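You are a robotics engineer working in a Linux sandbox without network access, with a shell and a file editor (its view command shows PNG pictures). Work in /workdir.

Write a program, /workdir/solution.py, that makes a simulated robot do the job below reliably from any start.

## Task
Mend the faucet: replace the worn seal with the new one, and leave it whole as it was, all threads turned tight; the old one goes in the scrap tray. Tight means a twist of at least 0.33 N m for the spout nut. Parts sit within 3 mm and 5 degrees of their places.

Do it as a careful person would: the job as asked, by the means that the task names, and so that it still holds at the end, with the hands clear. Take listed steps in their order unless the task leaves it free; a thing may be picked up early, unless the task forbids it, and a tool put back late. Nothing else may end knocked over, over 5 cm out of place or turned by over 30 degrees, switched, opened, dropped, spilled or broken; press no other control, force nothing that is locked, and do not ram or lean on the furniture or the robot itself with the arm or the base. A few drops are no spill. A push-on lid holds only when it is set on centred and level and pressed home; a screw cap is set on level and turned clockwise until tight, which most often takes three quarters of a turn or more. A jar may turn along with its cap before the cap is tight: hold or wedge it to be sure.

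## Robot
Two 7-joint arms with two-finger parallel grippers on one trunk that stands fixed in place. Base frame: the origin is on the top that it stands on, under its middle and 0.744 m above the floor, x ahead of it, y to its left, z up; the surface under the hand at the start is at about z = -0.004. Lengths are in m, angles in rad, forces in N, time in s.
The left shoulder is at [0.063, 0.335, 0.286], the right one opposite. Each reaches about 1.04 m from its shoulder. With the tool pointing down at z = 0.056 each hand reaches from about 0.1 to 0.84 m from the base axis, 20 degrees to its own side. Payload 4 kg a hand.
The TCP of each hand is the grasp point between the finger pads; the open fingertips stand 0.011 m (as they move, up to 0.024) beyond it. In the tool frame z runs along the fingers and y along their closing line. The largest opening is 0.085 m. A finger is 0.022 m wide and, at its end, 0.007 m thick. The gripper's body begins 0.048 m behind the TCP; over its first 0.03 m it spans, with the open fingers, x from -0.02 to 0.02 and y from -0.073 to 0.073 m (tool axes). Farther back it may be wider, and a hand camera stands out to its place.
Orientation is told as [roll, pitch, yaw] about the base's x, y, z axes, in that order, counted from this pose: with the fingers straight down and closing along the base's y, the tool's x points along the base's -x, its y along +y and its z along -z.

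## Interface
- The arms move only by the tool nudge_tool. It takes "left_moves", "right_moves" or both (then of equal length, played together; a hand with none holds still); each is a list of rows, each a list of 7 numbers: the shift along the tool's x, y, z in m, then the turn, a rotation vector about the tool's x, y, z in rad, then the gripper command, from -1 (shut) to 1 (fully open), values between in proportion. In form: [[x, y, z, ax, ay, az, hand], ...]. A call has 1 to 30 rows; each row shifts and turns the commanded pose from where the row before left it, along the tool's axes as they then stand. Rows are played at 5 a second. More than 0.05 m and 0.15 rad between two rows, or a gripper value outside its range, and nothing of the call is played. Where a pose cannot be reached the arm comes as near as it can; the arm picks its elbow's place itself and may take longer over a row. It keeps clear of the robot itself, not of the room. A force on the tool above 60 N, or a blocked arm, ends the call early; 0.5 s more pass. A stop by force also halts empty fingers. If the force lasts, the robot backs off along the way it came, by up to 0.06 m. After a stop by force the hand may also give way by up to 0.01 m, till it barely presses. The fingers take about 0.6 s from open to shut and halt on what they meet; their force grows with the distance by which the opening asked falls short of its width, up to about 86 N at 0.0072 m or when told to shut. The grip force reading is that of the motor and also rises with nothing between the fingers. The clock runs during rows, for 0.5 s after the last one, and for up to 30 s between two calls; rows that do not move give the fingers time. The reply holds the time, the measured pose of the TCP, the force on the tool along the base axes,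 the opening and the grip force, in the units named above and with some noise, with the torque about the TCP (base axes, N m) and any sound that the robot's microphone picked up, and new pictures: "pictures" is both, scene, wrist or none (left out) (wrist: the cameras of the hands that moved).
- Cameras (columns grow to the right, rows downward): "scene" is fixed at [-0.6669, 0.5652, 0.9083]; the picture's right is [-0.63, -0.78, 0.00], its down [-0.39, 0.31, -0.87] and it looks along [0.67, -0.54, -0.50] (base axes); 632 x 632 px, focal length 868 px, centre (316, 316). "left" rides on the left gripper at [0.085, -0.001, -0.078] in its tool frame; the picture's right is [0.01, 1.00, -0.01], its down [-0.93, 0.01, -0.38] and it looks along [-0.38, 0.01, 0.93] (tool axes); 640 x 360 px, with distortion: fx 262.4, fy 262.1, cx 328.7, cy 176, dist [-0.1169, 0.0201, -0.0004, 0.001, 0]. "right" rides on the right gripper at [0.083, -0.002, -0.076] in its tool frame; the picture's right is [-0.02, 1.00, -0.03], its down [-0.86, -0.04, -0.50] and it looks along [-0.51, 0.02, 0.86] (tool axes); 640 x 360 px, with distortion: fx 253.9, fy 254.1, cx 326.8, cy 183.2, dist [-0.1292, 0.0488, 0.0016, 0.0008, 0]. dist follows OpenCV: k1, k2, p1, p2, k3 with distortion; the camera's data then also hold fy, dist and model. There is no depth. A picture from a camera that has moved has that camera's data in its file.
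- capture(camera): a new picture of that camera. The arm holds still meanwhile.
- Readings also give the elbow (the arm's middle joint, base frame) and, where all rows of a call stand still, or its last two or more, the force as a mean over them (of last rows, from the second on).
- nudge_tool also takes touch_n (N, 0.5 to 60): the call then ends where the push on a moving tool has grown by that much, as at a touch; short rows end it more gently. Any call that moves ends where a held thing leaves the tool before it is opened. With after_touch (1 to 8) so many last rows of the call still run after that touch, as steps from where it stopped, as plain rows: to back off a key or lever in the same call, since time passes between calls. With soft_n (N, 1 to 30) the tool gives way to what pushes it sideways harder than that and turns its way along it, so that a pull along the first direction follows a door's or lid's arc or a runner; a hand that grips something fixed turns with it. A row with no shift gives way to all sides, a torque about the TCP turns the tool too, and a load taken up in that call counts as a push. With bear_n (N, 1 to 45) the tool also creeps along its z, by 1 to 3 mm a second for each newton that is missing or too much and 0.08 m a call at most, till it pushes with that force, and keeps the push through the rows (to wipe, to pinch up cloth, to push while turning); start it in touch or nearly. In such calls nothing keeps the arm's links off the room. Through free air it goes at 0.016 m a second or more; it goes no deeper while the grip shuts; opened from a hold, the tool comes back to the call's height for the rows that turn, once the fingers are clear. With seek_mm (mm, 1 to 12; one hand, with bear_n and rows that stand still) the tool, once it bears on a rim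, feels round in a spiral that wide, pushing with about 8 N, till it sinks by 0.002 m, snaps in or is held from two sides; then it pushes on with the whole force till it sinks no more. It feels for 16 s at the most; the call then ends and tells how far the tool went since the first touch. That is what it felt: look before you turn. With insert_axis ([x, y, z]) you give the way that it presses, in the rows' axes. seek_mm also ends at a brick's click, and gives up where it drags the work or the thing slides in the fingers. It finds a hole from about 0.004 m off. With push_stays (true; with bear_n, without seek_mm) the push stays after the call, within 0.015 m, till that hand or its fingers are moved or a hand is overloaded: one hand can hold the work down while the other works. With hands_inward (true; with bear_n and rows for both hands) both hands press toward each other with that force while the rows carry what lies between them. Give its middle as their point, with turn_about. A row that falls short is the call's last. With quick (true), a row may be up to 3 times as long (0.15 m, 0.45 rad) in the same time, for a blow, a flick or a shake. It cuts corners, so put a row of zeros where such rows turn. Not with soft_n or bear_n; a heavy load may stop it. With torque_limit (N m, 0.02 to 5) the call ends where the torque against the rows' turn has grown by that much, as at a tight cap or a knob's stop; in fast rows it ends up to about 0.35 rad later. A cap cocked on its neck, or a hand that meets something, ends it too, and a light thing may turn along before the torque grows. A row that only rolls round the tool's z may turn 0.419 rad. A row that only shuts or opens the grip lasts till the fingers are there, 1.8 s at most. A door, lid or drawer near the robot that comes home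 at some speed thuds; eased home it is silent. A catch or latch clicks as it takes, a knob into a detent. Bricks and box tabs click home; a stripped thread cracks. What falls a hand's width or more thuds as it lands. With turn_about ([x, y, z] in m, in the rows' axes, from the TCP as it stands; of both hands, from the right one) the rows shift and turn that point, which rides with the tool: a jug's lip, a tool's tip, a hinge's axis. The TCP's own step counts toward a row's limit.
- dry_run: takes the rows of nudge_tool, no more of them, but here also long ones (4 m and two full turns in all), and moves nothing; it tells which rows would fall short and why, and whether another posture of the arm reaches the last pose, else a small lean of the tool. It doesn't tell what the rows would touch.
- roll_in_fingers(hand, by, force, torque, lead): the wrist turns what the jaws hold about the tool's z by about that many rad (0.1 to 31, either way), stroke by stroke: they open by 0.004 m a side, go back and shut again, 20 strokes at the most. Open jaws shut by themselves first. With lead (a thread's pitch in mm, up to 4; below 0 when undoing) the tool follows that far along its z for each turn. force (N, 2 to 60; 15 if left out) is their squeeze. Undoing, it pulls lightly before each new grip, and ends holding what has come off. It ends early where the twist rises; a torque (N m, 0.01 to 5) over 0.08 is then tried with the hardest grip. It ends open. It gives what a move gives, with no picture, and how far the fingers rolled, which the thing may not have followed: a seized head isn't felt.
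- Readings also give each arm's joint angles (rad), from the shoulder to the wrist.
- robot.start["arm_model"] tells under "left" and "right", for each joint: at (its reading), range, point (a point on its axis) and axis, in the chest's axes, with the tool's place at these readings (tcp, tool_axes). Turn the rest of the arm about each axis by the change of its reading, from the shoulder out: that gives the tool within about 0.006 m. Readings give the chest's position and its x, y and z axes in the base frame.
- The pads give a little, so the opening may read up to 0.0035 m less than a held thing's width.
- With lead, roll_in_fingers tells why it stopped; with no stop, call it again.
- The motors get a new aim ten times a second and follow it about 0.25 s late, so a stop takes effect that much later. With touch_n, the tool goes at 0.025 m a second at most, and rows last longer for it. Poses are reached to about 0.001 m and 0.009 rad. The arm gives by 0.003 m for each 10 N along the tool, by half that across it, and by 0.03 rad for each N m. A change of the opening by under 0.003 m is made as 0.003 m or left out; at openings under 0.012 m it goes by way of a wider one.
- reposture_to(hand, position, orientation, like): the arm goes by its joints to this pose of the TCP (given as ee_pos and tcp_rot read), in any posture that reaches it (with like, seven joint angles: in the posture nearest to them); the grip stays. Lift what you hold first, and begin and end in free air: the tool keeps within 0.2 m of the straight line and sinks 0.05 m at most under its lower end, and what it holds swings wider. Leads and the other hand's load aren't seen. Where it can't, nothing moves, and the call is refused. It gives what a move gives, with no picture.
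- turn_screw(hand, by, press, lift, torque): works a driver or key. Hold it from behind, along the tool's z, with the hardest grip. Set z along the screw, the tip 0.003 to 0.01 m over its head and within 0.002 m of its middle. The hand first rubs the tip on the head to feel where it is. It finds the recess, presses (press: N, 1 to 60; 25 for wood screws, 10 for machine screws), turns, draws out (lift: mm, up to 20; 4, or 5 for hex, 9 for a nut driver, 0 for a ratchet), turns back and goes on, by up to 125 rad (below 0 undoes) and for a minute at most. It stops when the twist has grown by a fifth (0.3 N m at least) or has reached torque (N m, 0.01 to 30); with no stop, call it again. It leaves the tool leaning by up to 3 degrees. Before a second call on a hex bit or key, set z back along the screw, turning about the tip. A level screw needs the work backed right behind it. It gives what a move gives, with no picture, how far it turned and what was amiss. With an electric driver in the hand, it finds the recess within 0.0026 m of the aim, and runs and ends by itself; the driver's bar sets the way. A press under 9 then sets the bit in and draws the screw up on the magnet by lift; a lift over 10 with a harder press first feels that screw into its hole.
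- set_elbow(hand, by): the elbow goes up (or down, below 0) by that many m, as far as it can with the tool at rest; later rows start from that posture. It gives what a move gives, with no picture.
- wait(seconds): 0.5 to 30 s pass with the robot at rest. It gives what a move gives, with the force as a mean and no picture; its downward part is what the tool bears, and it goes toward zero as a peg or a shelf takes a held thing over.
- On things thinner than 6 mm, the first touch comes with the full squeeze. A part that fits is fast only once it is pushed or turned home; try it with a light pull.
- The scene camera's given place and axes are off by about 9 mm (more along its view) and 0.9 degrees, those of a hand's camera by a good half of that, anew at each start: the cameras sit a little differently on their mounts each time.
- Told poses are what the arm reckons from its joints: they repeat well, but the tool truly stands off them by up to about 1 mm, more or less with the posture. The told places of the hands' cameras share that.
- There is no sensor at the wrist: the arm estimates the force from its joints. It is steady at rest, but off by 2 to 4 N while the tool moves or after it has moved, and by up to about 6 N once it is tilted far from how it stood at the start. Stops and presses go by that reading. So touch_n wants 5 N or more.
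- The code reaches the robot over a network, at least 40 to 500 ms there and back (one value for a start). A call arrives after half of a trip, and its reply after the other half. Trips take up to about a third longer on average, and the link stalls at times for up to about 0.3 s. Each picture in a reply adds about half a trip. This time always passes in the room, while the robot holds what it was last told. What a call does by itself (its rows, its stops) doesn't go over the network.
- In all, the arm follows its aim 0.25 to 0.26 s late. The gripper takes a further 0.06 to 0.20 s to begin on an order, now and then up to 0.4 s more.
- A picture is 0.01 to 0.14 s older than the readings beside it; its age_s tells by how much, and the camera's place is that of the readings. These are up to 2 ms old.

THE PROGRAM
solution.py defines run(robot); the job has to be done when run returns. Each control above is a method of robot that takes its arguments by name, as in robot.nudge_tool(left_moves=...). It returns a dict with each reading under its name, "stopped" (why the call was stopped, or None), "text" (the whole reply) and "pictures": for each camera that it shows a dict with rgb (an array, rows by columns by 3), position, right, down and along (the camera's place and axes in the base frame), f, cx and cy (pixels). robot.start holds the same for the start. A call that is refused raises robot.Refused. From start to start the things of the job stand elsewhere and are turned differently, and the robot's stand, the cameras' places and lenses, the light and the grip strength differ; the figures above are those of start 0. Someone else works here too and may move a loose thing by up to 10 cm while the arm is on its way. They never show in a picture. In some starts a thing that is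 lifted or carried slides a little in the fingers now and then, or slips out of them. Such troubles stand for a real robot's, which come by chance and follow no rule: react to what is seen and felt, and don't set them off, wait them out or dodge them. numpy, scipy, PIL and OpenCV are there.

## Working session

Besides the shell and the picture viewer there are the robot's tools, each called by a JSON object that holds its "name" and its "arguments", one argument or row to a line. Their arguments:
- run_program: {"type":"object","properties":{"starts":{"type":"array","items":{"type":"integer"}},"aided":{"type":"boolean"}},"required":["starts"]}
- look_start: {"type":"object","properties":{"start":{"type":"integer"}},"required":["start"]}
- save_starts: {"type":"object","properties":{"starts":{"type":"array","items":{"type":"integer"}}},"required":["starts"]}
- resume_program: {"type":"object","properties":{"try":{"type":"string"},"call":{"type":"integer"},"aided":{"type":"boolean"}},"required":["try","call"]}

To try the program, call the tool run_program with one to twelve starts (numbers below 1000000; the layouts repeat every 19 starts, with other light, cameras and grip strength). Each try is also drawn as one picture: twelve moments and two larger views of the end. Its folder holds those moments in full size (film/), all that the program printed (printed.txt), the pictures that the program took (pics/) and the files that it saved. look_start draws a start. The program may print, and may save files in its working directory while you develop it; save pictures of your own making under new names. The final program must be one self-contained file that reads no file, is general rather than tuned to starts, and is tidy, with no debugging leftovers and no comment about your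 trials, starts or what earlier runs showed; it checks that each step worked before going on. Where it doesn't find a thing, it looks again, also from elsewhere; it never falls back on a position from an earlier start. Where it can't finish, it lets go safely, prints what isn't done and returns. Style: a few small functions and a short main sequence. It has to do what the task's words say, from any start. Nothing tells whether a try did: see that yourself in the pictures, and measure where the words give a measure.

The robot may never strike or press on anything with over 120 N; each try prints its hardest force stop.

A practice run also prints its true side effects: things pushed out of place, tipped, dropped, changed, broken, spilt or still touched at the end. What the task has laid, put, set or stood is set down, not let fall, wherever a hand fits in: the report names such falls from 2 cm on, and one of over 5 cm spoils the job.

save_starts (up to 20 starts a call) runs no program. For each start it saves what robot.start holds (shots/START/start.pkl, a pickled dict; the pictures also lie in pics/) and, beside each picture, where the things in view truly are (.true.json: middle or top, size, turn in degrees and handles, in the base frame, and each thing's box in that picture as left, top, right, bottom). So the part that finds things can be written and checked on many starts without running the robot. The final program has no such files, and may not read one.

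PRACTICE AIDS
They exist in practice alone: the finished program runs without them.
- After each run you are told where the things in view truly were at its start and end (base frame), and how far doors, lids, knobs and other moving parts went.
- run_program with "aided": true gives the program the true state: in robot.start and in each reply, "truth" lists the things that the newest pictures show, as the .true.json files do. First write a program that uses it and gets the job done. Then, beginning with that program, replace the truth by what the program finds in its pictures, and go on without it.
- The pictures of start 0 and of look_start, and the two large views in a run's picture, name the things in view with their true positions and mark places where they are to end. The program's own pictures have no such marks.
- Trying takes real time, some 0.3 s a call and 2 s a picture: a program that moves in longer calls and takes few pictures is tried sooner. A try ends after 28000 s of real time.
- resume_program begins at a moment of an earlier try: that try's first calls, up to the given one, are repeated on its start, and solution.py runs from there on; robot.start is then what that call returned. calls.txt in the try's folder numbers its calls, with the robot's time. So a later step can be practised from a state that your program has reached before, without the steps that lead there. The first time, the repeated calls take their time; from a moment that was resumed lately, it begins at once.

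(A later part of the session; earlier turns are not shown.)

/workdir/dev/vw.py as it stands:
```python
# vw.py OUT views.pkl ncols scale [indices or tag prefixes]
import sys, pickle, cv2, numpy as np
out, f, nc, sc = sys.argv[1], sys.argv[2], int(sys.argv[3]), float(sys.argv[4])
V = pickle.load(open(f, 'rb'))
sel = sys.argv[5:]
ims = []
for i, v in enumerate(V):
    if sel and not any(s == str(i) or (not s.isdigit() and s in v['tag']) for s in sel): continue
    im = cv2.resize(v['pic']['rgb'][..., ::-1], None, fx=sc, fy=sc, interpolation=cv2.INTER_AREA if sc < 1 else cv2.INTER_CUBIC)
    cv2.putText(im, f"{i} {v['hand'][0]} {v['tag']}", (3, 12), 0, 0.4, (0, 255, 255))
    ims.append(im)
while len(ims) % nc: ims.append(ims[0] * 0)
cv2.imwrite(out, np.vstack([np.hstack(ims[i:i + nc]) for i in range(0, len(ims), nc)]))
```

```bash
cd /workdir && cat dev/dbg.py; cat dev/ds.py; cat dev/e16.py; cat dev/lg.sh; ls runs | tail -30; du -sh runs; df -h /workdir | tail -1
```

```text
# ================= development wrapper =================
import pickle, inspect, traceback, time
np.set_printoptions(precision=3, suppress=True, linewidth=200)
def f1(v, k=1, n=1): return '[' + ' '.join(f'{x*k:.{n}f}' for x in v) + ']'
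class Spy:
    def __init__(s, robot):
        s.robot, s.start, s.Refused = robot, robot.start, robot.Refused
        s.out = open('log.txt', 'w'); s.n = 0; s.T = {}; s.pics = []; s.calls = []; s.last = robot.start; s.site = None
        s.truth(robot.start); s.T0 = dict(s.T)
        for h in 'right', 'left':
            if h in (robot.start.get('pictures') or {}): s.keep(h, robot.start, 'start')
    def log(s, *a): print(*a, file=s.out, flush=True)
    def pose(s, h): return np.array(s.last[h + '_ee_pos']), attitude(*np.array(s.last[h + '_tcp_rot'])[::-1])
    def keep(s, h, r, tag):
        s.pics.append(dict(tag=tag, n=s.n, hand=h, pic=r['pictures'][h], pose=s.pose(h), gap=s.last[h + '_finger_gap'], truth=list(s.T.values())))
    def truth(s, r):
        for t in r.get('truth') or []:
            if 'centre' not in t or 'tile' in t['name']: continue
            o = s.T.get(t['name']); s.T[t['name']] = t
            c = np.array(t['centre'])
            if o is None or np.abs(c - o['centre']).max() > 0.0003 or t.get('tilt') != o.get('tilt') or t.get('yaw') != o.get('yaw'):
                h = min(('left', 'right'), key=lambda h: np.linalg.norm(s.pose(h)[0] - c)); p, R = s.pose(h)
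                s.log('        *', t['name'], f1(c, 1e3, 0), 'yaw', t.get('yaw'), 'tilt', t.get('tilt'), *(('in', h[0], f1(R.T @ (c - p), 1e3)) if np.linalg.norm(c - p) < 0.07 else ()))
    def __getattr__(s, name):
        def call(**kw):
            fr = inspect.currentframe().f_back; names = []; part = ''
            while fr and fr.f_code.co_name not in ('run', 'mend'):
                names.append(fr.f_code.co_name)
                if hasattr(fr.f_locals.get('part'), 'name'): part = part or fr.f_locals['part'].name.replace('worn seal', 'worn').split()[-1]
                fr = fr.f_back
            tag = '/'.join(n for n in names[::-1] if n not in ('play', 'fly', '<lambda>', 'move', 'take', 'experiment')) + (':' + part if part else '')
            s.n += 1
            try: r = getattr(s.robot, name)(**kw)
            except Exception as e:
                s.log(s.n, tag, 'EXC', repr(e)); raise
            if name == 'capture':
                s.log(s.n, tag, 'pic', len(s.pics)); s.truth(r); s.keep(kw['camera'], r, tag) if kw['camera'] != 'scene' else 0; return r
            if name == 'dry_run': return r
            s.last = r
            h = kw.get('hand') or ('left' if 'left_moves' in kw else 'right')
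            H = [x for x in s.site.hands if x.name == h][0]; p, R = s.pose(h)
            opts = {k: v for k, v in kw.items() if not k.endswith('_moves') and name == 'nudge_tool'}
            ex = {k: v for k, v in r.items() if not k.startswith(('left_', 'right_', 'chest', 'stopped', 'left joints', 'right joints')) and k not in ('t', 'text', 'pictures', 'truth', 'arm_model')}
            s.calls.append(dict(n=s.n, tag=tag, name=name, hand=h, kw=kw, reply={k: v for k, v in r.items() if k != 'pictures'}, belief=(H.p, H.R)))
            s.log(s.n, f"t={r['t']} {tag} {h[0]} p={f1(p,1e3)} a={f1(angles(R),1/DEG,0)} e={f1(p-H.p,1e3)} er={f1(Rotation.from_matrix(R@H.R.T).as_rotvec(),1e3,0)} F={f1(r[h+'_force'],1,0)} Tz={r[h+'_ft_torque'][2]:.2f} g={r[h+'_finger_gap']*1e3:.1f}/{H.opening*1e3:.1f} ff={r[h+'_finger_force']:.1f}",
                  'q=' + f1(r[h + '_joint angles']) if 'travel' in tag else '', ('STOP ' + r['stopped'][:150]) if r['stopped'] else '', ex or '')
            s.truth(r)
            return r
        return call
    def verdict(s):
        T, T0 = s.T, s.T0
        if not T0: return
        out = []
        for n in 'faucet lever', 'trim dome', 'spout nut', 'slip ring', 'spout', 'new seal':
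            o = T0.get('worn seal' if n == 'new seal' else n)
            if o is None or n not in T: continue
            d = np.array(T[n]['centre']) - o['centre']
            out.append(f"{n.split()[-1]} {np.linalg.norm(d)*1e3:.0f}" + (f"/{(T[n]['yaw']-o['yaw']+90)%180-90:.0f}d" if n in ('faucet lever', 'spout') else ''))
        print(f"t={s.last['t']}", *out)
_init = Site.__init__
def _spied(self, robot):
    SPY.site = self; _init(self, robot)
Site.__init__ = _spied
_roomiest = Site.roomiest
def _logged(self, hand, poses, *a, **k):
    p, R = _roomiest(self, hand, poses, *a, **k)
    SPY.log('   roomiest', f1(p, 1e3, 0), f1(angles(R), 1 / DEG, 0), 'margin %.3f ease %.2f' % (self.margin(hand, p, R, *a), hand.ease(p, R)))
    return p, R
Site.roomiest = _logged
_recover = recover
def recover(site, hand, part, *a):
    import sys
    print(f'[{SPY.n}] astray {part.name}:', str(sys.exc_info()[1])[:60]); SPY.log('   ASTRAY', part.name, sys.exc_info()[1])
    _recover(site, hand, part, *a)
_note = note_sighting
def note_sighting(site, views, part, spot):
    _note(site, views, part, spot); p, yaw = site.places[part.name]; t = SPY.T.get(part.name)
    c = p + (0.039 * site.scale * heading(yaw) if part is LEVER else 0)
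    SPY.log('   sighted', part.name, len(views), f1(p, 1e3), f'{yaw/DEG:.1f}', *(('err', f1((c - t['centre'])[:2], 1e3)) if t else ()))
_run = run
def run(robot):
    global SPY
    SPY = Spy(robot)
    try: (globals().get('experiment') or _run)(SPY)
    except Exception: print(traceback.format_exc()[-900:])
    SPY.verdict()
    site = SPY.site
    state = dict(foot=site.foot, scale=site.scale, yaws={k.name: v for k, v in site.yaws.items()}, mounts={h.name: h.mount for h in site.hands}, bench={h.name: getattr(h, 'bench', None) for h in site.hands}, work=site.hand.name)
    SPY.log('state', state)
    pickle.dump(SPY.pics, open('views.pkl', 'wb')); pickle.dump(dict(calls=SPY.calls, state=state, T0=SPY.T0), open('calls.pkl', 'wb'))
import pickle, glob, types, sys, re
import numpy as np
np.set_printoptions(precision=3, suppress=True, linewidth=200)
for f in sorted(glob.glob('/workdir/src/p*.py')): exec(compile(open(f).read(), f, 'exec'))
def fake(name, pose=None, q=None):
    rd = {name + '_ee_pos': [0.3, 0, 0.4], name + '_tcp_rot': [0, 0, 0], name + '_joint angles': [0] * 7, name + '_finger_gap': 0.085}
    return Hand(None, name, rd)
def load(f):
    raw = pickle.load(open(f, 'rb'))
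    H = {n: fake(n) for n in ('left', 'right')}
    V = []; T = {}
    for r in raw:
        h = H[r['hand']]
        h.readings[h.name + '_ee_pos'] = r['pose'][0]; h.readings[h.name + '_tcp_rot'] = angles(r['pose'][1])[::-1]
        h.readings[h.name + '_finger_gap'] = r.get('gap', 0.085)
        v = View(h, r['pic']); v.tag = r['tag']; v.raw = r; v.pose = r['pose']; v.truth = {t['name']: t for t in r['truth'] or []}
        V.append(v)
        for t in r['truth'] or []: T.setdefault(t['name'] + ('' if 'centre' in t else ' top'), t)
    return V, T, H
def surveys(*pats):
    for f in sorted(sum((glob.glob(f'/workdir/runs/{p}*/views.pkl') for p in pats or ['01[56]']), [])):
        n = int(re.search(r'start(\d+)', f).group(1))
        if n != 72: yield (n, *load(f))
def mont(ims, nc, out):
    ims = [np.nan_to_num(i).clip(0, 255).astype(np.uint8) for i in ims]
    ims = [np.dstack([i] * 3) if i.ndim == 2 else i for i in ims]
    while len(ims) % nc: ims.append(ims[0] * 0)
    cv2.imwrite(out, np.vstack([np.hstack(ims[i:i + nc]) for i in range(0, len(ims), nc)])[..., ::-1])
def label(im, s):
    im = np.ascontiguousarray(np.nan_to_num(im).clip(0, 255).astype(np.uint8)); cv2.putText(im, str(s), (2, 11), 0, 0.4, (255, 255, 0)); return im
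def facts(T):
    c = np.array(T['worn seal']['centre']); z0 = T['leaflet']['foot_top_z'][0]
    s = (T['faucet lever']['foot_top_z'][1] - z0) / 0.216
    return at_height(c, z0 + 0.2015 * s), z0, s

def runs(*pats):
    """full runs: number, views, start truth, hands (calibrated), state"""
    for f in sorted(sum((glob.glob(f'/workdir/runs/{p}*/calls.pkl') for p in pats), [])):
        V, T, H = load(f.replace('calls.pkl', 'views.pkl')); st = pickle.load(open(f, 'rb'))['state']
        for n in H: H[n].mount = st['mounts'][n]; H[n].bench = st['bench'][n]
        yield int(re.search(r'start(\d+)', f).group(1)), V, T, H, st
def experiment(robot):
    site = resumed(robot); h = site.helper
    h.look()
    lift_off(site, h, SPOUT); h.look()
    for k in range(3):
        h.travel(*h.aside)
        if k == 0: h.look()
        p = over_faucet(site, h, SPOUT); h.look()
#!/bin/bash
# lg.sh RUNDIR from to  : compact log between call numbers
awk -v a=$2 -v b=$3 '/^[0-9]+ /{n=$1} n>=a&&n<=b' /workdir/runs/$1/log.txt | grep -v tile | sed -E 's/ er=\[[^]]*\]//; s/ t=[0-9.]+//; s/STOP stopped in (row [0-9]+) \([a-z]+ hand\): the held thing[^{]*/LEFT \1 /; s/STOP stopped in (row [0-9]+) \([a-z]+ hand\): the force on the tool changed by as much as was asked.*(\{.*\})?$/TOUCH/; s/^ +\*/   */; s/\.0 / /g; s/ +$//' | awk '/^   \*/{printf " %s",$0;next}{printf "\n%s",$0}' | sed 's/  */ /g' | cut -c1-${4:-260}; echo
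025_start117
025_start118
025_start119
025_start120
025_start121
025_start126
025_start128
025_start129
025_start130
025_start132
026_start0
026_start120
026_start121
026_start130
027_start115
027_start118
027_start126
027_start129
028_start115
029_start126
030_start126
031_start115
031_start116
031_start117
031_start118
031_start121
031_start124
031_start126
031_start128
032_start116
1.8G	runs
/dev/vda        252G  3.3G   78G   5% /
```

```bash
cd /workdir && ls runs/031_start116; dev/lg.sh 031_start116 150 260 210
```

```text
calls.pkl
calls.txt
film
film.png
log.txt
pics
printed.txt
solution.py
views.pkl

150 pull_off/lift_off/grip/jaws:ring r p=[299.6 -13.4 220.2] a=[-120 -0 -0] e=[-0 0.1 -0.0] F=[1 -2 1] Tz=-0.03 g=51.6/41.8 ff=35.5
 roomiest [150 50 19] [170 0 0] margin 0.023 ease 0.27
151 lay_aside/descend/travel:ring r p=[149.8 50.1 53.4] a=[170 0 -0] e=[-0.2 0.1 -0.1] F=[0 -1 2] Tz=-0.04 g=51.6/41.8 ff=35.2 q=[0.9 0.7 -0.6 2 0.6 0.6 -2.1] * slip ring [150 50 35] yaw -162 tilt 1 in r [0.2 0
152 lay_aside/sink:ring r p=[150.2 51 17.9] a=[170 0 -0] e=[0.3 1 6.4] F=[1 -2 1] Tz=0.02 g=51.6/41.8 ff=35.3 TOUCH * slip ring [151 51 0] yaw -162 tilt 0 in r [0.7 -0 17.9]
153 lay_aside/let_go/jaws:ring r p=[150 49.6 18.1] a=[170 -0 0] e=[0.1 -0.4 0.2] F=[0 -2 1] Tz=0.07 g=63.6/63.6 ff=0 * slip ring [151 50 0] yaw -162 tilt 0 in r [1 -0.6 18.1]
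154 lay_aside/let_go/line:ring r p=[149.8 50.1 78.8] a=[170 -0 -0] e=[-0.1 0.1 0.9] F=[0 -1 1] Tz=0.18 g=63.6/63.6 ff=0.1
155 make_way/travel:spout r p=[360.2 -480.7 449.6] a=[90 10 0] e=[0.2 -0.7 -0.4] F=[-1 -1 1] Tz=-0.04 g=63.6/63.6 ff=0.1 q=[-0.4 0 -0 1.4 0.2 1.7 -1.2]
156 pull_off/over_faucet/travel:spout l p=[321.5 50.1 339.2] a=[71 -0 -0] e=[-1 -0.5 0.1] F=[-3 -1 0] Tz=-0.10 g=20.0/20 ff=0 q=[0.3 0.2 -0.7 1.5 0.2 1.4 0.9]
157 pull_off/over_faucet/travel:spout l p=[321.9 50.5 277.2] a=[71 -0 -0] e=[-0.6 -0.1 -0.0] F=[-2 1 2] Tz=-0.06 g=20.0/20 ff=0 q=[0.3 0.3 -0.7 1.7 0.2 1.2 0.9]
158 pull_off/straddle/jaws:spout l p=[321.9 50.4 277.4] a=[71 -0 -0] e=[-0.4 -0.2 0.2] F=[-2 2 2] Tz=-0.06 g=69.2/68.7 ff=0
159 pull_off/straddle/line:spout l p=[322.1 51 148.8] a=[71 -0 -0] e=[-0.4 0.4 -0.0] F=[-2 -1 2] Tz=0.05 g=69.2/68.7 ff=0.1
160 pull_off/straddle/sink:spout l p=[322.4 50.7 118.7] a=[71 -0 -0] e=[-0 -0.1 -0.1] F=[-2 -0 1] Tz=-0.25 g=69.2/68.7 ff=0
161 pull_off/grip/jaws:spout l p=[322.5 50.7 118.6] a=[70 -0 -0] e=[0.1 -0.1 -0.2] F=[-1 -1 1] Tz=-0.13 g=18.4/0 ff=40.4 * spout [324 55 105] yaw 70 tilt 2 in l [-4.5 0.1 13.6]
162 pull_off/lift_off/line:spout l p=[321.9 50.8 142.7] a=[70 -0 -0] e=[-0.5 0.1 -0.1] F=[-1 0 -3] Tz=-0.08 g=18.4/0 ff=40.1 * spout [324 55 129] yaw 70 tilt 2 in l [-4.6 -0.5 13.7]
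163 pull_off/lift_off/line:spout l p=[322.2 50.9 248.3] a=[70 -0 -0] e=[-0.2 0.1 0.6] F=[0 -1 -2] Tz=-0.11 g=18.4/0 ff=39.6 * spout [324 55 235] yaw 71 tilt 2 in l [-4.4 -0.2 13.3]
164 pull_off/lift_off/line:spout l p=[322.2 50.9 247.8] a=[70 -0 -0] e=[-0.2 0.1 0.1] F=[0 -1 -2] Tz=-0.12 g=18.4/0 ff=40 * spout [324 55 234] yaw 70 tilt 2 in l [-4.4 -0.2 13.8]
165 pull_off/lift_off/grip/jaws:spout l p=[322.2 50.9 247.8] a=[70 -0 -0] e=[-0.2 0.1 0.1] F=[0 -1 -2] Tz=-0.12 g=18.4/0 ff=39.8
166 hold_aside/travel:spout l p=[360 426.4 449.6] a=[-90 0 0] e=[-0 0.3 -0.4] F=[-4 -3 -1] Tz=-0.07 g=18.4/0 ff=39.2 q=[-0.3 0 0 1.4 0 1.7 -1.3] * spout [360 424 432] yaw -90 tilt 3 in l [-2.4 -0 17.6]
167 hold_aside/travel:spout l p=[360.2 480.2 449.9] a=[-90 10 -0] e=[0.2 0.2 -0.1] F=[-3 -1 -2] Tz=-0.31 g=18.4/0 ff=39.9 q=[-0.3 0 0 1.4 0.2 1.7 -1.2] * spout [360 480 432] yaw -90 tilt 13 in l [-3.2 -0.2 17.6
 roomiest [294 -10 81] [-30 -39 0] margin 0.026 ease 0.46
168 pull_off/over_faucet/travel:worn r p=[172.9 69.3 375.4] a=[-46 -0 -0] e=[0.5 -0.1 -0.2] F=[2 -2 1] Tz=0.12 g=63.6/63.6 ff=0 q=[0.6 0.4 -1.1 1.3 0.4 1.6 0.7] * spout [360 480 433] yaw -90 tilt 13 in l [-3 -0
169 pull_off/over_faucet/travel:worn r p=[294.7 -10 249.4] a=[-30 -39 -0] e=[0.4 0.3 -0.3] F=[-1 -2 2] Tz=0.24 g=63.6/63.6 ff=0 q=[0.8 0.6 -0.9 1.8 0.9 1.6 0.6]
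170 pull_off/tamp/jaws:worn r p=[294.5 -9.9 249.4] a=[-30 -39 0] e=[0.1 0.3 -0.2] F=[-2 -2 2] Tz=0.27 g=44.4/44.1 ff=0
171 pull_off/tamp/sink:worn r p=[295 -9.9 102.7] a=[-30 -39 0] e=[0.6 0.3 -0.2] F=[-2 -1 3] Tz=0.27 g=44.4/44.1 ff=0
172 pull_off/tamp/sink:worn r p=[294.7 -10.1 92.3] a=[-30 -39 0] e=[0.3 0.1 13.8] F=[-4 -2 4] Tz=0.39 g=44.4/44.1 ff=0.4 TOUCH
173 pull_off/tamp/line:worn r p=[294.7 -10.4 97.4] a=[-30 -39 0] e=[0.3 -0.2 0.1] F=[-4 -3 1] Tz=0.45 g=44.4/44.1 ff=0.1
174 pull_off/straddle/jaws:worn r p=[294.3 -9.9 97.4] a=[-30 -39 -0] e=[-0.2 0.4 0.1] F=[-3 -3 2] Tz=0.39 g=63.6/63.1 ff=0
175 pull_off/straddle/line:worn r p=[294.2 -9.9 97.4] a=[-30 -39 -0] e=[-0.1 0.5 0.1] F=[-3 -4 2] Tz=0.41 g=63.6/63.1 ff=0.2
176 pull_off/straddle/sink:worn r p=[294.7 -10.3 80.8] a=[-30 -39 -0] e=[0.4 -0.1 -0.6] F=[-2 -3 2] Tz=0.35 g=63.6/63.1 ff=0.1
177 pull_off/jaws:worn r p=[294.7 -10.4 81.1] a=[-30 -39 -0] e=[0.4 -0.2 -0.3] F=[-2 -2 2] Tz=0.30 g=50.4/47.3 ff=19.4 * worn seal [300 -14 64] yaw -97 tilt 0 in r [5.8 -0.4 17.3]
178 pull_off/jaws:worn r p=[294.6 -10.3 81.1] a=[-30 -39 -0] e=[0.3 -0.1 -0.3] F=[-2 -2 2] Tz=0.31 g=58.0/57.4 ff=0.1 * worn seal [300 -14 64] yaw -96 tilt 0 in r [5.7 -0.4 17.4]
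179 pull_off/cradle/jaws:worn r p=[294.6 -10.3 81.1] a=[-30 -39 -0] e=[0.3 -0.1 -0.3] F=[-2 -3 2] Tz=0.33 g=51.2/51.1 ff=0.9
180 pull_off/lift_off/line:worn r p=[294.3 -10.1 105.3] a=[-30 -39 -0] e=[0 0.1 -0.1] F=[-2 -3 2] Tz=0.48 g=51.2/51.1 ff=0.7 * worn seal [300 -14 88] yaw -96 tilt 0 in r [5.5 -0.5 17.8]
181 pull_off/lift_off/line:worn r p=[294.3 -10.3 219.9] a=[-30 -39 -0] e=[0.1 -0.1 -0.2] F=[-1 -2 1] Tz=0.22 g=51.2/51.1 ff=1 * worn seal [300 -14 202] yaw -96 tilt 2 in r [6 -0.3 18.2]
182 pull_off/lift_off/line:worn r p=[294.3 -10.3 219.9] a=[-30 -39 -0] e=[0 -0 -0.3] F=[-1 -2 1] Tz=0.24 g=51.2/51.1 ff=0.8 * worn seal [300 -14 202] yaw -96 tilt 1 in r [6 -0.3 18.2]
183 pull_off/lift_off/grip/jaws:worn r p=[294.2 -10.3 219.8] a=[-30 -39 -0] e=[-0.1 -0 -0.3] F=[-1 -2 1] Tz=0.22 g=40.8/43.1 ff=5.3 * worn seal [301 -14 201] yaw -100 tilt 2 in r [5.8 0.3 19.5]
 roomiest [131 -190 49] [-145 -25 0] margin 0.006 ease 0.05
184 scrap/descend/travel:worn r p=[143.6 -181.2 150.1] a=[-145 -22 0] e=[-0.5 -0.3 -0.1] F=[0 -2 2] Tz=0.13 g=40.8/43.1 ff=5.2 q=[0.3 0.3 -0.8 2.3 0.1 1 -0.5] * worn seal [142 -182 129] yaw 144 tilt 18 in r [6.
185 scrap/descend/travel:worn r p=[131.1 -189.7 118.4] a=[-145 -25 -0] e=[-0.3 -0 -0.4] F=[2 -1 3] Tz=-0.15 g=40.8/43.1 ff=5 q=[0.3 0.4 -0.7 2.3 0.1 0.9 -0.5] * worn seal [129 -191 97] yaw 144 tilt 15 in r [6.7
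186 scrap/look:worn pic 24 * worn seal [129 -191 97] yaw 144 tilt 16 in r [6.7 -0.1 20.5]
187 scrap/line:worn r p=[128.8 -193 68.7] a=[-145 -25 -0] e=[0.4 -0.3 -0.1] F=[1 -2 2] Tz=-0.11 g=40.8/43.1 ff=5.5 * worn seal [126 -194 47] yaw 144 tilt 15 in r [6.5 -0.7 20.9]
188 scrap/sink:worn r p=[128.3 -192.7 25.9] a=[-145 -25 -0] e=[-0.2 0 1.1] F=[0 -2 3] Tz=-0.08 g=40.8/43.1 ff=6 TOUCH * worn seal [126 -195 5] yaw 145 tilt 0 in r [5.9 0.6 20.3]
189 scrap/let_go/jaws:worn r p=[128.3 -192.8 25.9] a=[-145 -25 -0] e=[-0.2 -0.1 0.0] F=[0 -2 2] Tz=-0.09 g=58.8/58.1 ff=0.1 * worn seal [126 -194 5] yaw 150 tilt 0 in r [6.4 -0.3 20.1]
190 scrap/let_go/line:worn r p=[128 -193.1 86.3] a=[-145 -25 -0] e=[-0.6 -0.4 0.4] F=[0 -3 1] Tz=-0.16 g=58.8/58.1 ff=0.2
191 scrap/look:worn pic 25
192 pick_up/jaws:seal r p=[128.2 -192.9 86.1] a=[-145 -25 -0] e=[-0.2 -0.1 0.1] F=[-0 -2 1] Tz=-0.13 g=85.3/85 ff=0
 roomiest [507 -370 18] [40 -39 0] margin 0.026 ease 0.24
193 pick_up/hover/descend/travel:seal r p=[364.7 -476.2 369.8] a=[48 0 0] e=[-0.1 -1 -0.2] F=[1 -0 2] Tz=0.03 g=85.3/85 ff=0.1 q=[-0.5 0.1 -0 1.6 0 1.5 -1.9]
194 pick_up/hover/descend/travel:seal r p=[507 -370 77.9] a=[40 -39 0] e=[-0.2 0 -0.5] F=[1 -0 4] Tz=0.10 g=85.3/85 ff=0.1 q=[-1.1 0.8 -0.8 2.2 -0.9 0.1 -1.0]
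195 pick_up/sight/look:seal pic 26
 sighted new seal 1 [512.5 -368.5 -5.0] 0 err [-1.5 -1.5]
196 pick_up/travel:seal r p=[508.1 -372.9 58.4] a=[40 -39 0] e=[0.5 -0.3 -0.0] F=[3 1 4] Tz=0.28 g=85.3/85 ff=0.1 q=[-1.1 0.9 -0.8 2.2 -0.9 0 -1.0]
197 pick_up/straddle/jaws:seal r p=[508 -372.8 58.5] a=[39 -39 0] e=[0.3 -0.1 0.1] F=[3 0 5] Tz=0.26 g=73.2/73.1 ff=0
198 pick_up/straddle/line:seal r p=[508.1 -372.7 48.8] a=[39 -39 0] e=[0.5 -0.2 0.4] F=[2 -0 4] Tz=0.24 g=73.2/73.1 ff=0
199 pick_up/straddle/sink:seal r p=[508.2 -371.9 18.5] a=[39 -39 0] e=[0.4 0.7 0.1] F=[3 -1 3] Tz=0.34 g=73.2/73.1 ff=0
200 pick_up/sight/look:seal pic 27
201 pick_up/grip/jaws:seal r p=[508.4 -372.7 19.8] a=[40 -39 0] e=[0.6 -0.1 1.4] F=[2 -2 5] Tz=0.14 g=40.4/43.1 ff=5.3 * new seal [515 -367 0] yaw 147 tilt 0 in r [5.6 0.1 20.9]
202 pick_up/line:seal r p=[507.4 -372.1 58.1] a=[40 -39 0] e=[-0.4 0.5 -0.4] F=[1 -2 2] Tz=0.24 g=40.4/43.1 ff=5.4 * new seal [514 -367 39] yaw 147 tilt 0 in r [5.5 -0.4 20.1]
203 slip_on/over_faucet/travel:seal r p=[197.6 61.3 369.2] a=[-23 0 -0] e=[-0.3 0.1 -0.8] F=[-0 -0 0] Tz=0.03 g=40.4/43.1 ff=5.7 q=[0.6 0.4 -1.1 1.4 -2.8 -1.6 -2.0] * new seal [192 63 348] yaw 80 tilt 41 in r [
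204 slip_on/over_faucet/travel:seal r p=[294.9 -9.6 248.8] a=[-30 -39 -0] e=[0.6 0.7 -0.9] F=[-2 1 3] Tz=0.15 g=40.4/43.1 ff=4.9 q=[0.9 0.5 -0.8 1.8 -2.2 -1.5 -2.5] * new seal [301 -14 226] yaw 78 tilt 8 in r [
205 slip_on/line:seal r p=[294.3 -10.5 190.8] a=[-30 -39 -0] e=[0 -0.2 -0.8] F=[-1 -1 4] Tz=0.22 g=40.4/43.1 ff=5.4 * new seal [300 -15 168] yaw 78 tilt 8 in r [8.7 -1 22.3]
206 slip_on/cradle/jaws:seal r p=[294.2 -10.4 191.6] a=[-30 -39 -0] e=[-0.1 -0 0.2] F=[-1 -1 4] Tz=0.21 g=49.6/49.6 ff=0.8 * new seal [300 -14 170] yaw 81 tilt 8 in r [8.3 -0.2 21.1]
207 slip_on/sink:seal r p=[294.9 -10.4 81.7] a=[-30 -39 -0] e=[0.6 0 0.3] F=[-1 -1 2] Tz=0.23 g=49.6/49.6 ff=0.7 * new seal [301 -14 64] yaw 75 tilt 0 in r [5.7 -0 18.2]
208 slip_on/let_go/jaws:seal r p=[294.9 -10.4 81.6] a=[-30 -39 -0] e=[0.6 0 0.2] F=[-1 -1 1] Tz=0.25 g=65.6/65.1 ff=0
209 slip_on/let_go/line:seal r p=[294.3 -10.4 99.9] a=[-30 -39 -0] e=[0 -0 0.5] F=[-0 -2 2] Tz=0.22 g=65.6/65.1 ff=0
210 slip_on/tamp/jaws:seal r p=[294.4 -10.4 99.8] a=[-30 -39 -0] e=[0.1 -0 0.3] F=[-0 -2 2] Tz=0.20 g=44.8/44.1 ff=0.1
211 slip_on/tamp/sink:seal r p=[294.7 -10.7 92.4] a=[-30 -39 -0] e=[0.4 -0.3 14.0] F=[-1 -0 4] Tz=0.19 g=44.8/44.1 ff=0 TOUCH * new seal [301 -14 64] yaw 76 tilt 0 in r [12.4 0.4 26.5]
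212 slip_on/tamp/line:seal r p=[294.3 -10.6 96.7] a=[-30 -39 0] e=[0.1 -0.2 -0.7] F=[-0 -2 2] Tz=0.24 g=44.8/44.1 ff=0
213 rise_clear/line:seal r p=[294.6 -10.7 240.2] a=[-30 -39 -0] e=[0.3 -0.3 0.2] F=[1 -3 1] Tz=0.20 g=44.8/44.1 ff=0.1
214 make_way/travel:spout r p=[359 -480.4 450.1] a=[90 10 0] e=[-1 -0.4 0.1] F=[1 -1 2] Tz=0.02 g=44.8/44.1 ff=0 q=[-1.3 0.6 -2 1.4 -2.4 -2 1.2]
215 make_way/travel:spout r p=[359.1 -479.9 450.1] a=[90 10 0] e=[-0.9 0.1 0.1] F=[1 -0 2] Tz=0.01 g=44.8/44.1 ff=0 q=[-1.3 0.6 -2 1.4 -2.4 -2 1.2]
216 put_on/lower_onto/over_faucet/travel:spout l p=[321.5 49.6 340.5] a=[70 0 -0] e=[-1 -1 1.5] F=[-3 -2 -1] Tz=-0.16 g=18.4/0 ff=39.9 q=[0.3 0.2 -0.6 1.5 0.1 1.4 1.0] * spout [322 49 322] yaw 71 tilt 6 in l [0
217 put_on/lower_onto/over_faucet/travel:spout l p=[321.4 50.1 279.6] a=[70 0 -0] e=[-1 -0.6 2.4] F=[-2 -1 -2] Tz=-0.09 g=18.4/0 ff=39.9 q=[0.3 0.3 -0.6 1.7 0.2 1.2 0.9] * spout [321 49 260] yaw 71 tilt 6 in l 
218 put_on/lower_onto/line:spout l p=[321.6 50.1 244.1] a=[70 0 -0] e=[-0.9 -0.5 1.3] F=[-1 0 -2] Tz=-0.27 g=18.4/0 ff=40.3 * spout [322 49 225] yaw 71 tilt 6 in l [0.8 -0.7 19.1]
219 put_on/lower_onto/sink:spout l p=[321.6 49.8 211.7] a=[71 1 -0] e=[-0.6 -0.6 56.7] F=[-2 -2 -3] Tz=-0.18 g=18.4/0 ff=40 TOUCH * spout [322 49 193] yaw 70 tilt 9 in l [0.4 -0.6 18.7]
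220 put_on/lower_onto:spout l p=[323.8 54 160.6] a=[71 9 -0] e=[1.6 3.6 -51.1] F=[-2 1 5] Tz=-0.09 g=18.4/0 ff=39.9 {'the left tool went since the first touch': [0.0015, 0.0052, -0.0479]} * spout [323 50 147] y
221 put_on/lower_onto/sink:spout l p=[324.1 55.8 129.9] a=[70 9 0] e=[0.3 1.8 16.1] F=[-1 1 0] Tz=-0.13 g=18.4/0 ff=40 TOUCH * spout [323 52 119] yaw 70 tilt 65 in l [2.2 -0.3 11.4]
222 put_on/lower_onto:spout l p=[324.4 58.2 101.6] a=[72 16 0] e=[0.6 4.2 -28.3] F=[-0 2 -1] Tz=0.01 g=18.4/0 ff=40.1 STOP stopped in row 3 (left hand): it sank and bears again, or is held from two sides; the c
223 put_on/lower_onto/sink:spout l p=[323.5 58.2 113.9] a=[72 16 0] e=[-0.9 -0 0.0] F=[-1 1 -1] Tz=-0.09 g=18.4/0 ff=40.3 * spout [322 53 104] yaw 72 tilt 72 in l [2.6 -0.2 11.0]
224 put_on/let_go/jaws:spout l p=[323.5 58.3 113.8] a=[72 16 0] e=[-0.9 0.1 -0.1] F=[-0 0 2] Tz=-0.07 g=31.2/30.7 ff=0.2 * spout [326 55 90] yaw 79 tilt 70 in l [-4.2 -3.5 23.5]
225 put_on/let_go/line:spout l p=[324 58.6 158.4] a=[72 16 0] e=[-0.4 0.4 -0.4] F=[-2 2 -0] Tz=-0.05 g=31.2/30.7 ff=0.7 * spout [325 52 110] yaw 67 tilt 70 in l [-7.3 -3.2 48.2]
226 rise_clear/line:spout l p=[324.3 58.5 240.6] a=[72 16 0] e=[0.1 0.2 0.6] F=[0 -1 1] Tz=-0.21 g=31.2/30.7 ff=0.1 * spout [402 209 14] yaw 118 tilt 92 * spout nut [325 296 2] yaw 178 tilt 0 * leaflet [544 -92
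227 make_way/travel:ring l p=[358.7 426.6 449.0] a=[-90 0 0] e=[-1.3 0.5 -1.0] F=[-0 -1 1] Tz=-0.09 g=31.2/30.7 ff=0.1 q=[-0.5 0 -0.2 1.4 0 1.7 -1.3] * spout [410 216 14] yaw 122 tilt 90 * spout nut [325 297 2]
228 make_way/travel:ring l p=[358.7 480.6 449.4] a=[-90 10 0] e=[-1.3 0.6 -0.7] F=[-1 -3 2] Tz=-0.31 g=31.2/30.7 ff=0 q=[-0.5 0 -0.2 1.4 0.2 1.7 -1.2]
229 pick_up/jaws:ring r p=[359.1 -480 450.0] a=[90 10 0] e=[-0.6 -0.1 -0.0] F=[1 -0 2] Tz=0.02 g=84.8/85 ff=0.1
 roomiest [150 50 19] [170 0 0] margin 0.023 ease 0.27
230 pick_up/hover/descend/travel:ring r p=[150 50.2 78.8] a=[170 0 0] e=[0 0.2 0.3] F=[2 0 3] Tz=0.09 g=84.8/85 ff=0.1 q=[0.6 0.9 -1.1 2 -2.2 -0.9 0.7]
231 pick_up/sight/look:ring pic 28
 sighted slip ring 1 [151.5 49.5 -5.0] 0 err [0.5 -0.5]
232 pick_up/travel:ring r p=[151.9 49.3 58.7] a=[170 0 0] e=[0.4 -0.2 0.2] F=[0 -1 5] Tz=0.13 g=84.8/85 ff=0 q=[0.7 0.9 -1 2 -2.1 -0.9 0.7]
233 pick_up/straddle/jaws:ring r p=[151.9 49.4 58.8] a=[170 0 0] e=[0.3 -0 0.2] F=[0 -1 4] Tz=0.13 g=71.6/71.6 ff=0
234 pick_up/straddle/line:ring r p=[152.2 49.7 48.8] a=[170 0 0] e=[0.7 0.2 0.2] F=[0 -2 4] Tz=0.05 g=71.6/71.6 ff=0.1
235 pick_up/straddle/sink:ring r p=[151.9 50.2 18.4] a=[170 0 0] e=[0.2 0.7 -0.1] F=[1 -3 2] Tz=0.02 g=71.6/71.6 ff=0.1
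236 pick_up/sight/look:ring pic 29
 sighted slip ring 1 [152 49 -5.0] 0 err [1 -1.0]
237 pick_up/grip/jaws:ring r p=[152 50.2 18.7] a=[170 0 0] e=[0.3 0.7 0.2] F=[1 -3 2] Tz=0.01 g=51.6/41.8 ff=35.3
238 pick_up/line:ring r p=[152.5 49.8 59.1] a=[170 0 0] e=[0.8 0.3 0.6] F=[1 -1 1] Tz=-0.09 g=51.6/41.8 ff=35.4 * slip ring [151 50 40] yaw -162 tilt 0 in r [-1.5 0 19.1]
239 put_on/lower_onto/over_faucet/travel:ring r p=[300.2 -13.7 249.4] a=[-120 0 -0] e=[0.4 -0.2 -0.3] F=[2 -2 2] Tz=0.14 g=51.6/41.8 ff=35.2 q=[0.1 0.9 -1.7 1.7 -2.3 -1.6 2.3] * slip ring [300 -14 230] yaw -92 
240 put_on/lower_onto/line:ring r p=[299 -13.6 214.6] a=[-120 0 -0] e=[-0.7 -0.1 -0.7] F=[-1 -2 1] Tz=0.11 g=51.6/41.8 ff=35 * slip ring [298 -14 196] yaw -92 tilt 0 in r [-0.9 -0.6 18.6]
241 put_on/lower_onto/sink:ring r p=[299.8 -13.4 141.6] a=[-120 0 0] e=[0.3 0.2 0.2] F=[5 -1 2] Tz=0.02 g=51.6/41.8 ff=34.9 * slip ring [299 -14 123] yaw -92 tilt 1 in r [-1.1 -0.4 18.6]
242 put_on/let_go/jaws:ring r p=[299.7 -13.4 141.1] a=[-120 -0 -0] e=[0.2 0.2 -0.3] F=[2 -2 1] Tz=0.03 g=63.6/63.6 ff=0.1 * new seal [300 -14 64] yaw 75 tilt 0 * slip ring [300 -14 73] yaw -98 tilt 0 in r [-0.2
243 put_on/let_go/line:ring r p=[299.6 -13.9 186.8] a=[-120 0 -0] e=[0.1 -0.3 0.4] F=[-1 -0 1] Tz=0.10 g=63.6/63.6 ff=0.1
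244 rise_clear/line:ring r p=[299.9 -13.8 240.5] a=[-120 0 -0] e=[0.4 -0.1 0.5] F=[0 -1 2] Tz=0.03 g=63.6/63.6 ff=0.1
245 pick_up/jaws:nut r p=[299.8 -13.8 240.0] a=[-120 0 -0] e=[0.2 -0 -0.2] F=[0 -1 2] Tz=0.02 g=85.3/85 ff=0
 roomiest [330 290 20] [100 0 0] margin 0.040 ease 0.29
246 pick_up/hover/descend/travel:nut r p=[300.2 220.5 334.2] a=[100 -0 0] e=[0.3 -0.3 0.4] F=[1 0 2] Tz=0.03 g=85.3/85 ff=0.1 q=[0.9 0.9 -0.9 0.6 -2.5 -1.8 0.3]
247 pick_up/hover/descend/travel:nut r p=[330 290 79.1] a=[100 -0 0] e=[0 0 -0.6] F=[-1 -2 2] Tz=0.15 g=85.3/85 ff=0.1 q=[0.9 1.2 -0.9 0.7 -2.3 -1.4 0.3]
248 pick_up/sight/look:nut pic 30
 sighted spout nut 1 [324.5 295.5 -5.0] 0 err [-0.5 -1.5]
249 pick_up/travel:nut r p=[324.3 295.7 59.9] a=[100 -0 0] e=[-0.2 0.2 0.2] F=[-0 -2 2] Tz=0.00 g=85.3/85 ff=0.1 q=[0.9 1.3 -0.9 0.7 -2.3 -1.4 0.3]
250 pick_up/straddle/jaws:nut r p=[324.5 295.6 59.7] a=[100 -0 0] e=[0 0 -0.1] F=[-1 -2 2] Tz=-0.01 g=67.2/67.2 ff=0
251 pick_up/straddle/line:nut r p=[324.4 294.9 49.9] a=[100 -0 0] e=[-0.1 -0.6 0.2] F=[-2 -2 2] Tz=0.13 g=67.2/67.2 ff=0.1
252 pick_up/straddle/sink:nut r p=[325.9 296.3 33.5] a=[100 -0 -1] e=[1.5 1 13.8] F=[-0 -3 5] Tz=0.09 g=67.2/67.2 ff=0.3 TOUCH * spout [410 216 14] yaw 121 tilt 91 * spout nut [323 298 2] yaw 178 tilt 0 in r [-
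253 pick_up/straddle/sink:nut r p=[327.4 298.4 32.0] a=[100 -0 -1] e=[3 3.1 12.3] F=[-1 -4 5] Tz=0.08 g=68.0/67.2 ff=0.5 TOUCH * spout [404 218 14] yaw 125 tilt 90 * spout nut [320 300 2] yaw 179 tilt 0 in r [-
254 pick_up/straddle/sink:nut r p=[328.7 300 27.2] a=[100 -1 -1] e=[4.3 4.7 7.5] F=[-0 -3 14] Tz=0.13 g=69.6/67.2 ff=4.2 * spout [397 218 14] yaw 124 tilt 91 * spout nut [317 302 2] yaw 179 tilt 0 in r [-3.6 11
255 pick_up/straddle/sink:nut r p=[327.2 298.5 28.2] a=[100 -0 -1] e=[2.8 3.2 1.0] F=[-1 -3 6] Tz=0.02 g=68.8/67.2 ff=1.2 * spout [396 217 14] yaw 124 tilt 91 * spout nut [317 302 2] yaw 180 tilt 0 in r [-5 10.
 ASTRAY spout nut the spout nut is not between the fingers
256 recover/recover/let_go/jaws:nut r p=[327.4 299.1 29.4] a=[100 -0 -1] e=[3 3.8 2.2] F=[-1 -3 6] Tz=0.05 g=67.2/65.2 ff=0.9 * spout [397 217 14] yaw 124 tilt 91
257 recover/recover/let_go/line:nut r p=[327 298.4 37.0] a=[100 -0 -1] e=[2.6 3.1 -0.2] F=[-1 -2 2] Tz=0.07 g=66.0/65.2 ff=0 * spout [397 217 14] yaw 124 tilt 90
258 recover/recover/search/look_round/travel:nut r p=[244.5 147.8 366.9] a=[-99 1 1] e=[-4.4 -1.3 -3.1] F=[0 -0 3] Tz=0.11 g=66.0/65.2 ff=0.1 q=[0.7 0.8 -1.5 1 -2.2 -1.9 2.8]
259 recover/recover/search/look_round/travel:nut r p=[237 137.1 365.7] a=[-73 1 1] e=[-4.2 1.1 -4.3] F=[-0 -2 1] Tz=0.14 g=66.0/65.2 ff=0 q=[0.7 1 -1.9 1.1 -2 -2 3.1] {'right hand out of reach, approached as fa
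260 give_up/jaws r p=[237 137.4 366.0] a=[-73 1 1] e=[0 0.3 0.3] F=[-0 -2 2] Tz=0.11 g=78.8/78 ff=0.1
```

```bash
cd /workdir && python3 dev/t12.py 032; python3 dev/vw.py v/b.png runs/032_start116/views.pkl 2 1 0 1 2 3; cat runs/032_start116/log.txt | cut -c1-220 | head -60
```

```text
116 true top [66.7  0.  -6. ] bottom [68.8  0.3 49. ] tilt 2
        top [67.  -0.9 -2.1] bottom [69.2 -0.1 50. ] 0.53 0.54 tilt 2.3
116 true top [71.1 -0.8 -4.7] bottom [76.9 -1.  50.1] tilt 6
        top [71.6 -1.4 -1.1] bottom [77.   0.3 51. ] 0.46 0.34 tilt 5.6
116 true top [73.7 -0.6 -3.9] bottom [80.1 -0.8 50.8] tilt 7
        top [74.5 -1.4 -1.1] bottom [81.  -0.1 51.1] 0.43 0.26 tilt 6.8
116 true top [73.3 -0.7 -5.1] bottom [80.  -0.5 49.6] tilt 7
        top [74.3 -1.1 -2.1] bottom [80.8  0.3 50. ] 0.43 0.31 tilt 6.8
0.0110 [-1.2 -0.9] 0.51; 0.0120 [ 0.3 -0.6] 0.65; 0.0130 [ 0.  -0.3] 0.74;
0.0110 [ 0.6 -2.7] 0.51; 0.0120 [ 0.  -0.6] 0.62; 0.0130 [0. 0.] 0.73;
0.0110 [ 0.3 -2.4] 0.50; 0.0120 [ 0.6 -0.3] 0.63; 0.0130 [0. 0.] 0.71;
0.0110 [-1.2 -1.5] 0.51; 0.0120 [-0.3 -0.6] 0.62; 0.0130 [-0.3  0. ] 0.73;
        * new seal [514 -367 0] yaw 151.0 tilt 0
        * spout [324 55 105] yaw 70.0 tilt 2 in l [-4.5 0.2 13.5]
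        * slip ring [151 50 0] yaw -162.0 tilt 0
        * spout nut [329 290 2] yaw 175.0 tilt 0
        * trim dome [419 230 4] yaw 105.0 tilt 0
        * faucet lever [106 143 6] yaw -100.0 tilt 27
        * worn seal [300 -14 64] yaw -95.0 tilt 0
        * leaflet [520 -89 130] yaw -93.0 tilt 0
        * scrap tray [129 -191 9] yaw -86.0 tilt 0
1 look pic 0
2 t=392.0 lift_off/line:spout l p=[322.1 50.9 142.9] a=[70 -0 -0] e=[-0.5 0.2 0.4] er=[0 0 -2] F=[-2 0 -4] Tz=-0.30 g=18.4/0.0 ff=39.8   
        * spout [324 55 129] yaw 70.0 tilt 2 in l [-4.4 -0.3 13.9]
3 t=395.8 lift_off/line:spout l p=[323.0 51.6 248.3] a=[70 -0 -0] e=[0.4 0.9 0.6] er=[-2 1 -2] F=[0 0 -3] Tz=-0.28 g=18.4/0.0 ff=39.6   
        * spout [325 56 235] yaw 71.0 tilt 2 in l [-4.8 -0.3 13.3]
4 t=396.6 lift_off/line:spout l p=[323.0 51.4 247.9] a=[70 -0 -0] e=[0.4 0.7 0.2] er=[-2 1 -2] F=[-0 0 -2] Tz=-0.26 g=18.4/0.0 ff=39.2   
        * spout [325 56 235] yaw 70.0 tilt 2 in l [-5.0 -0.3 12.9]
5 t=397.9 lift_off/grip/jaws:spout l p=[323.0 51.4 247.9] a=[70 -0 -0] e=[0.3 0.5 0.1] er=[-2 1 -1] F=[-0 0 -2] Tz=-0.25 g=18.4/0.0 ff=39.4   
6 look pic 1
7 t=404.7 travel l p=[359.6 426.8 449.7] a=[-90 0 -0] e=[-0.4 0.6 -0.3] er=[-0 5 -0] F=[-2 -2 -2] Tz=-0.22 g=18.4/0.0 ff=39.7 q=[-0.3 0.0 0.0 1.4 0.0 1.7 -1.3]  
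        * spout [360 424 432] yaw -89.0 tilt 3 in l [-2.8 0.5 17.7]
8 t=406.1 travel l p=[360.0 480.5 449.3] a=[-90 10 -0] e=[0.0 0.5 -0.7] er=[-4 4 3] F=[-1 0 -2] Tz=-0.12 g=18.4/0.0 ff=39.5 q=[-0.3 0.0 0.0 1.4 0.2 1.7 -1.2]  
        * spout [360 481 432] yaw -89.0 tilt 13 in l [-2.5 0.1 17.1]
9 look pic 2
        * spout [360 481 431] yaw -89.0 tilt 13 in l [-2.6 0.1 18.1]
10 t=412.9 over_faucet/travel:spout l p=[322.9 50.9 339.0] a=[71 0 -0] e=[0.5 0.3 -0.1] er=[-5 -2 8] F=[-2 -0 0] Tz=-0.25 g=18.4/0.0 ff=40.4 q=[0.2 0.2 -0.7 1.5 0.2 1.4 0.9]  
        * spout [323 50 320] yaw 71.0 tilt 6 in l [0.7 -0.3 19.0]
11 t=414.1 over_faucet/travel:spout l p=[323.2 50.9 277.0] a=[70 0 0] e=[0.8 0.3 -0.2] er=[1 3 -1] F=[-2 0 -2] Tz=-0.21 g=18.4/0.0 ff=40.1 q=[0.3 0.3 -0.7 1.7 0.2 1.2 0.9]  
        * spout [323 50 258] yaw 71.0 tilt 6 in l [0.9 -0.2 19.0]
12 look pic 3
13 t=421.0 travel l p=[359.8 426.4 450.0] a=[-90 -0 -0] e=[-0.2 0.3 -0.0] er=[-3 2 -4] F=[-2 -2 -1] Tz=-0.25 g=18.4/0.0 ff=39.6 q=[-0.3 0.0 0.0 1.4 -0.0 1.7 -1.2]  
        * spout [360 427 431] yaw -90.0 tilt 6 in l [0.7 0.2 19.0]
14 t=422.2 travel l p=[359.6 479.8 449.6] a=[-90 10 -0] e=[-0.4 -0.2 -0.4] er=[-4 1 4] F=[-3 -0 -1] Tz=-0.27 g=18.4/0.0 ff=39.4 q=[-0.3 0.0 0.0 1.4 0.2 1.7 -1.2]  
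        * spout [360 484 431] yaw -89.0 tilt 16 in l [1.0 0.4 19.0]
15 t=428.8 over_faucet/travel:spout l p=[322.6 50.3 339.1] a=[70 0 0] e=[0.1 -0.3 0.0] er=[-4 7 -0] F=[-2 -1 -2] Tz=-0.16 g=18.4/0.0 ff=39.6 q=[0.3 0.2 -0.7 1.5 0.2 1.4 0.9]  
        * spout [321 47 319] yaw 71.0 tilt 7 in l [3.5 0.3 20.1]
16 t=430.0 over_faucet/travel:spout l p=[322.2 50.7 277.6] a=[71 0 0] e=[-0.3 0.1 0.3] er=[-5 5 2] F=[-0 -1 -2] Tz=-0.25 g=18.4/0.0 ff=40.1 q=[0.3 0.3 -0.7 1.7 0.2 1.2 0.9]  
        * spout [321 47 257] yaw 71.0 tilt 7 in l [3.8 -0.2 20.6]
17 look pic 4
18 t=436.9 travel l p=[359.6 426.2 449.9] a=[-90 0 -0] e=[-0.4 -0.0 -0.1] er=[-0 7 -0] F=[-2 -2 -1] Tz=-0.24 g=18.4/0.0 ff=40.1 q=[-0.3 0.0 0.0 1.4 0.0 1.7 -1.3]  
        * spout [360 430 430] yaw -90.0 tilt 7 in l [3.8 0.5 19.9]
19 t=438.1 travel l p=[359.7 480.1 449.8] a=[-90 10 -0] e=[-0.3 0.1 -0.2] er=[-2 4 1] F=[-2 0 -3] Tz=-0.23 g=18.4/0.0 ff=39.9 q=[-0.3 0.0 0.0 1.4 0.2 1.7 -1.2]  
        * spout [360 487 430] yaw -90.0 tilt 17 in l [3.4 0.4 20.7]
20 t=444.7 over_faucet/travel:spout l p=[323.3 50.0 338.8] a=[71 1 0] e=[0.8 -0.6 -0.3] er=[-8 3 4] F=[-2 -0 -2] Tz=-0.19 g=18.4/0.0 ff=39.8 q=[0.3 0.2 -0.7 1.5 0.1 1.4 0.9]  
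        * spout [322 46 319] yaw 71.0 tilt 7 in l [4.0 -0.1 19.8]
21 t=445.9 over_faucet/travel:spout l p=[322.7 50.5 276.8] a=[71 0 -0] e=[0.2 -0.1 -0.5] er=[-1 -4 6] F=[-2 0 -2] Tz=-0.17 g=18.4/0.0 ff=39.8 q=[0.3 0.3 -0.7 1.7 0.2 1.2 0.9]  
        * spout [322 47 257] yaw 71.0 tilt 7 in l [3.5 -0.4 19.8]
22 look pic 5
state {'foot': array([ 0.3  , -0.013, -0.005]), 'scale': 0.9838917203547958, 'yaws': {'faucet lever': 6.19591884457987, 'trim dome': 0.0, 'spout nut': 1.655527158778416, 'slip ring': -2.0943951023931957, 'spout': 1.23045
```

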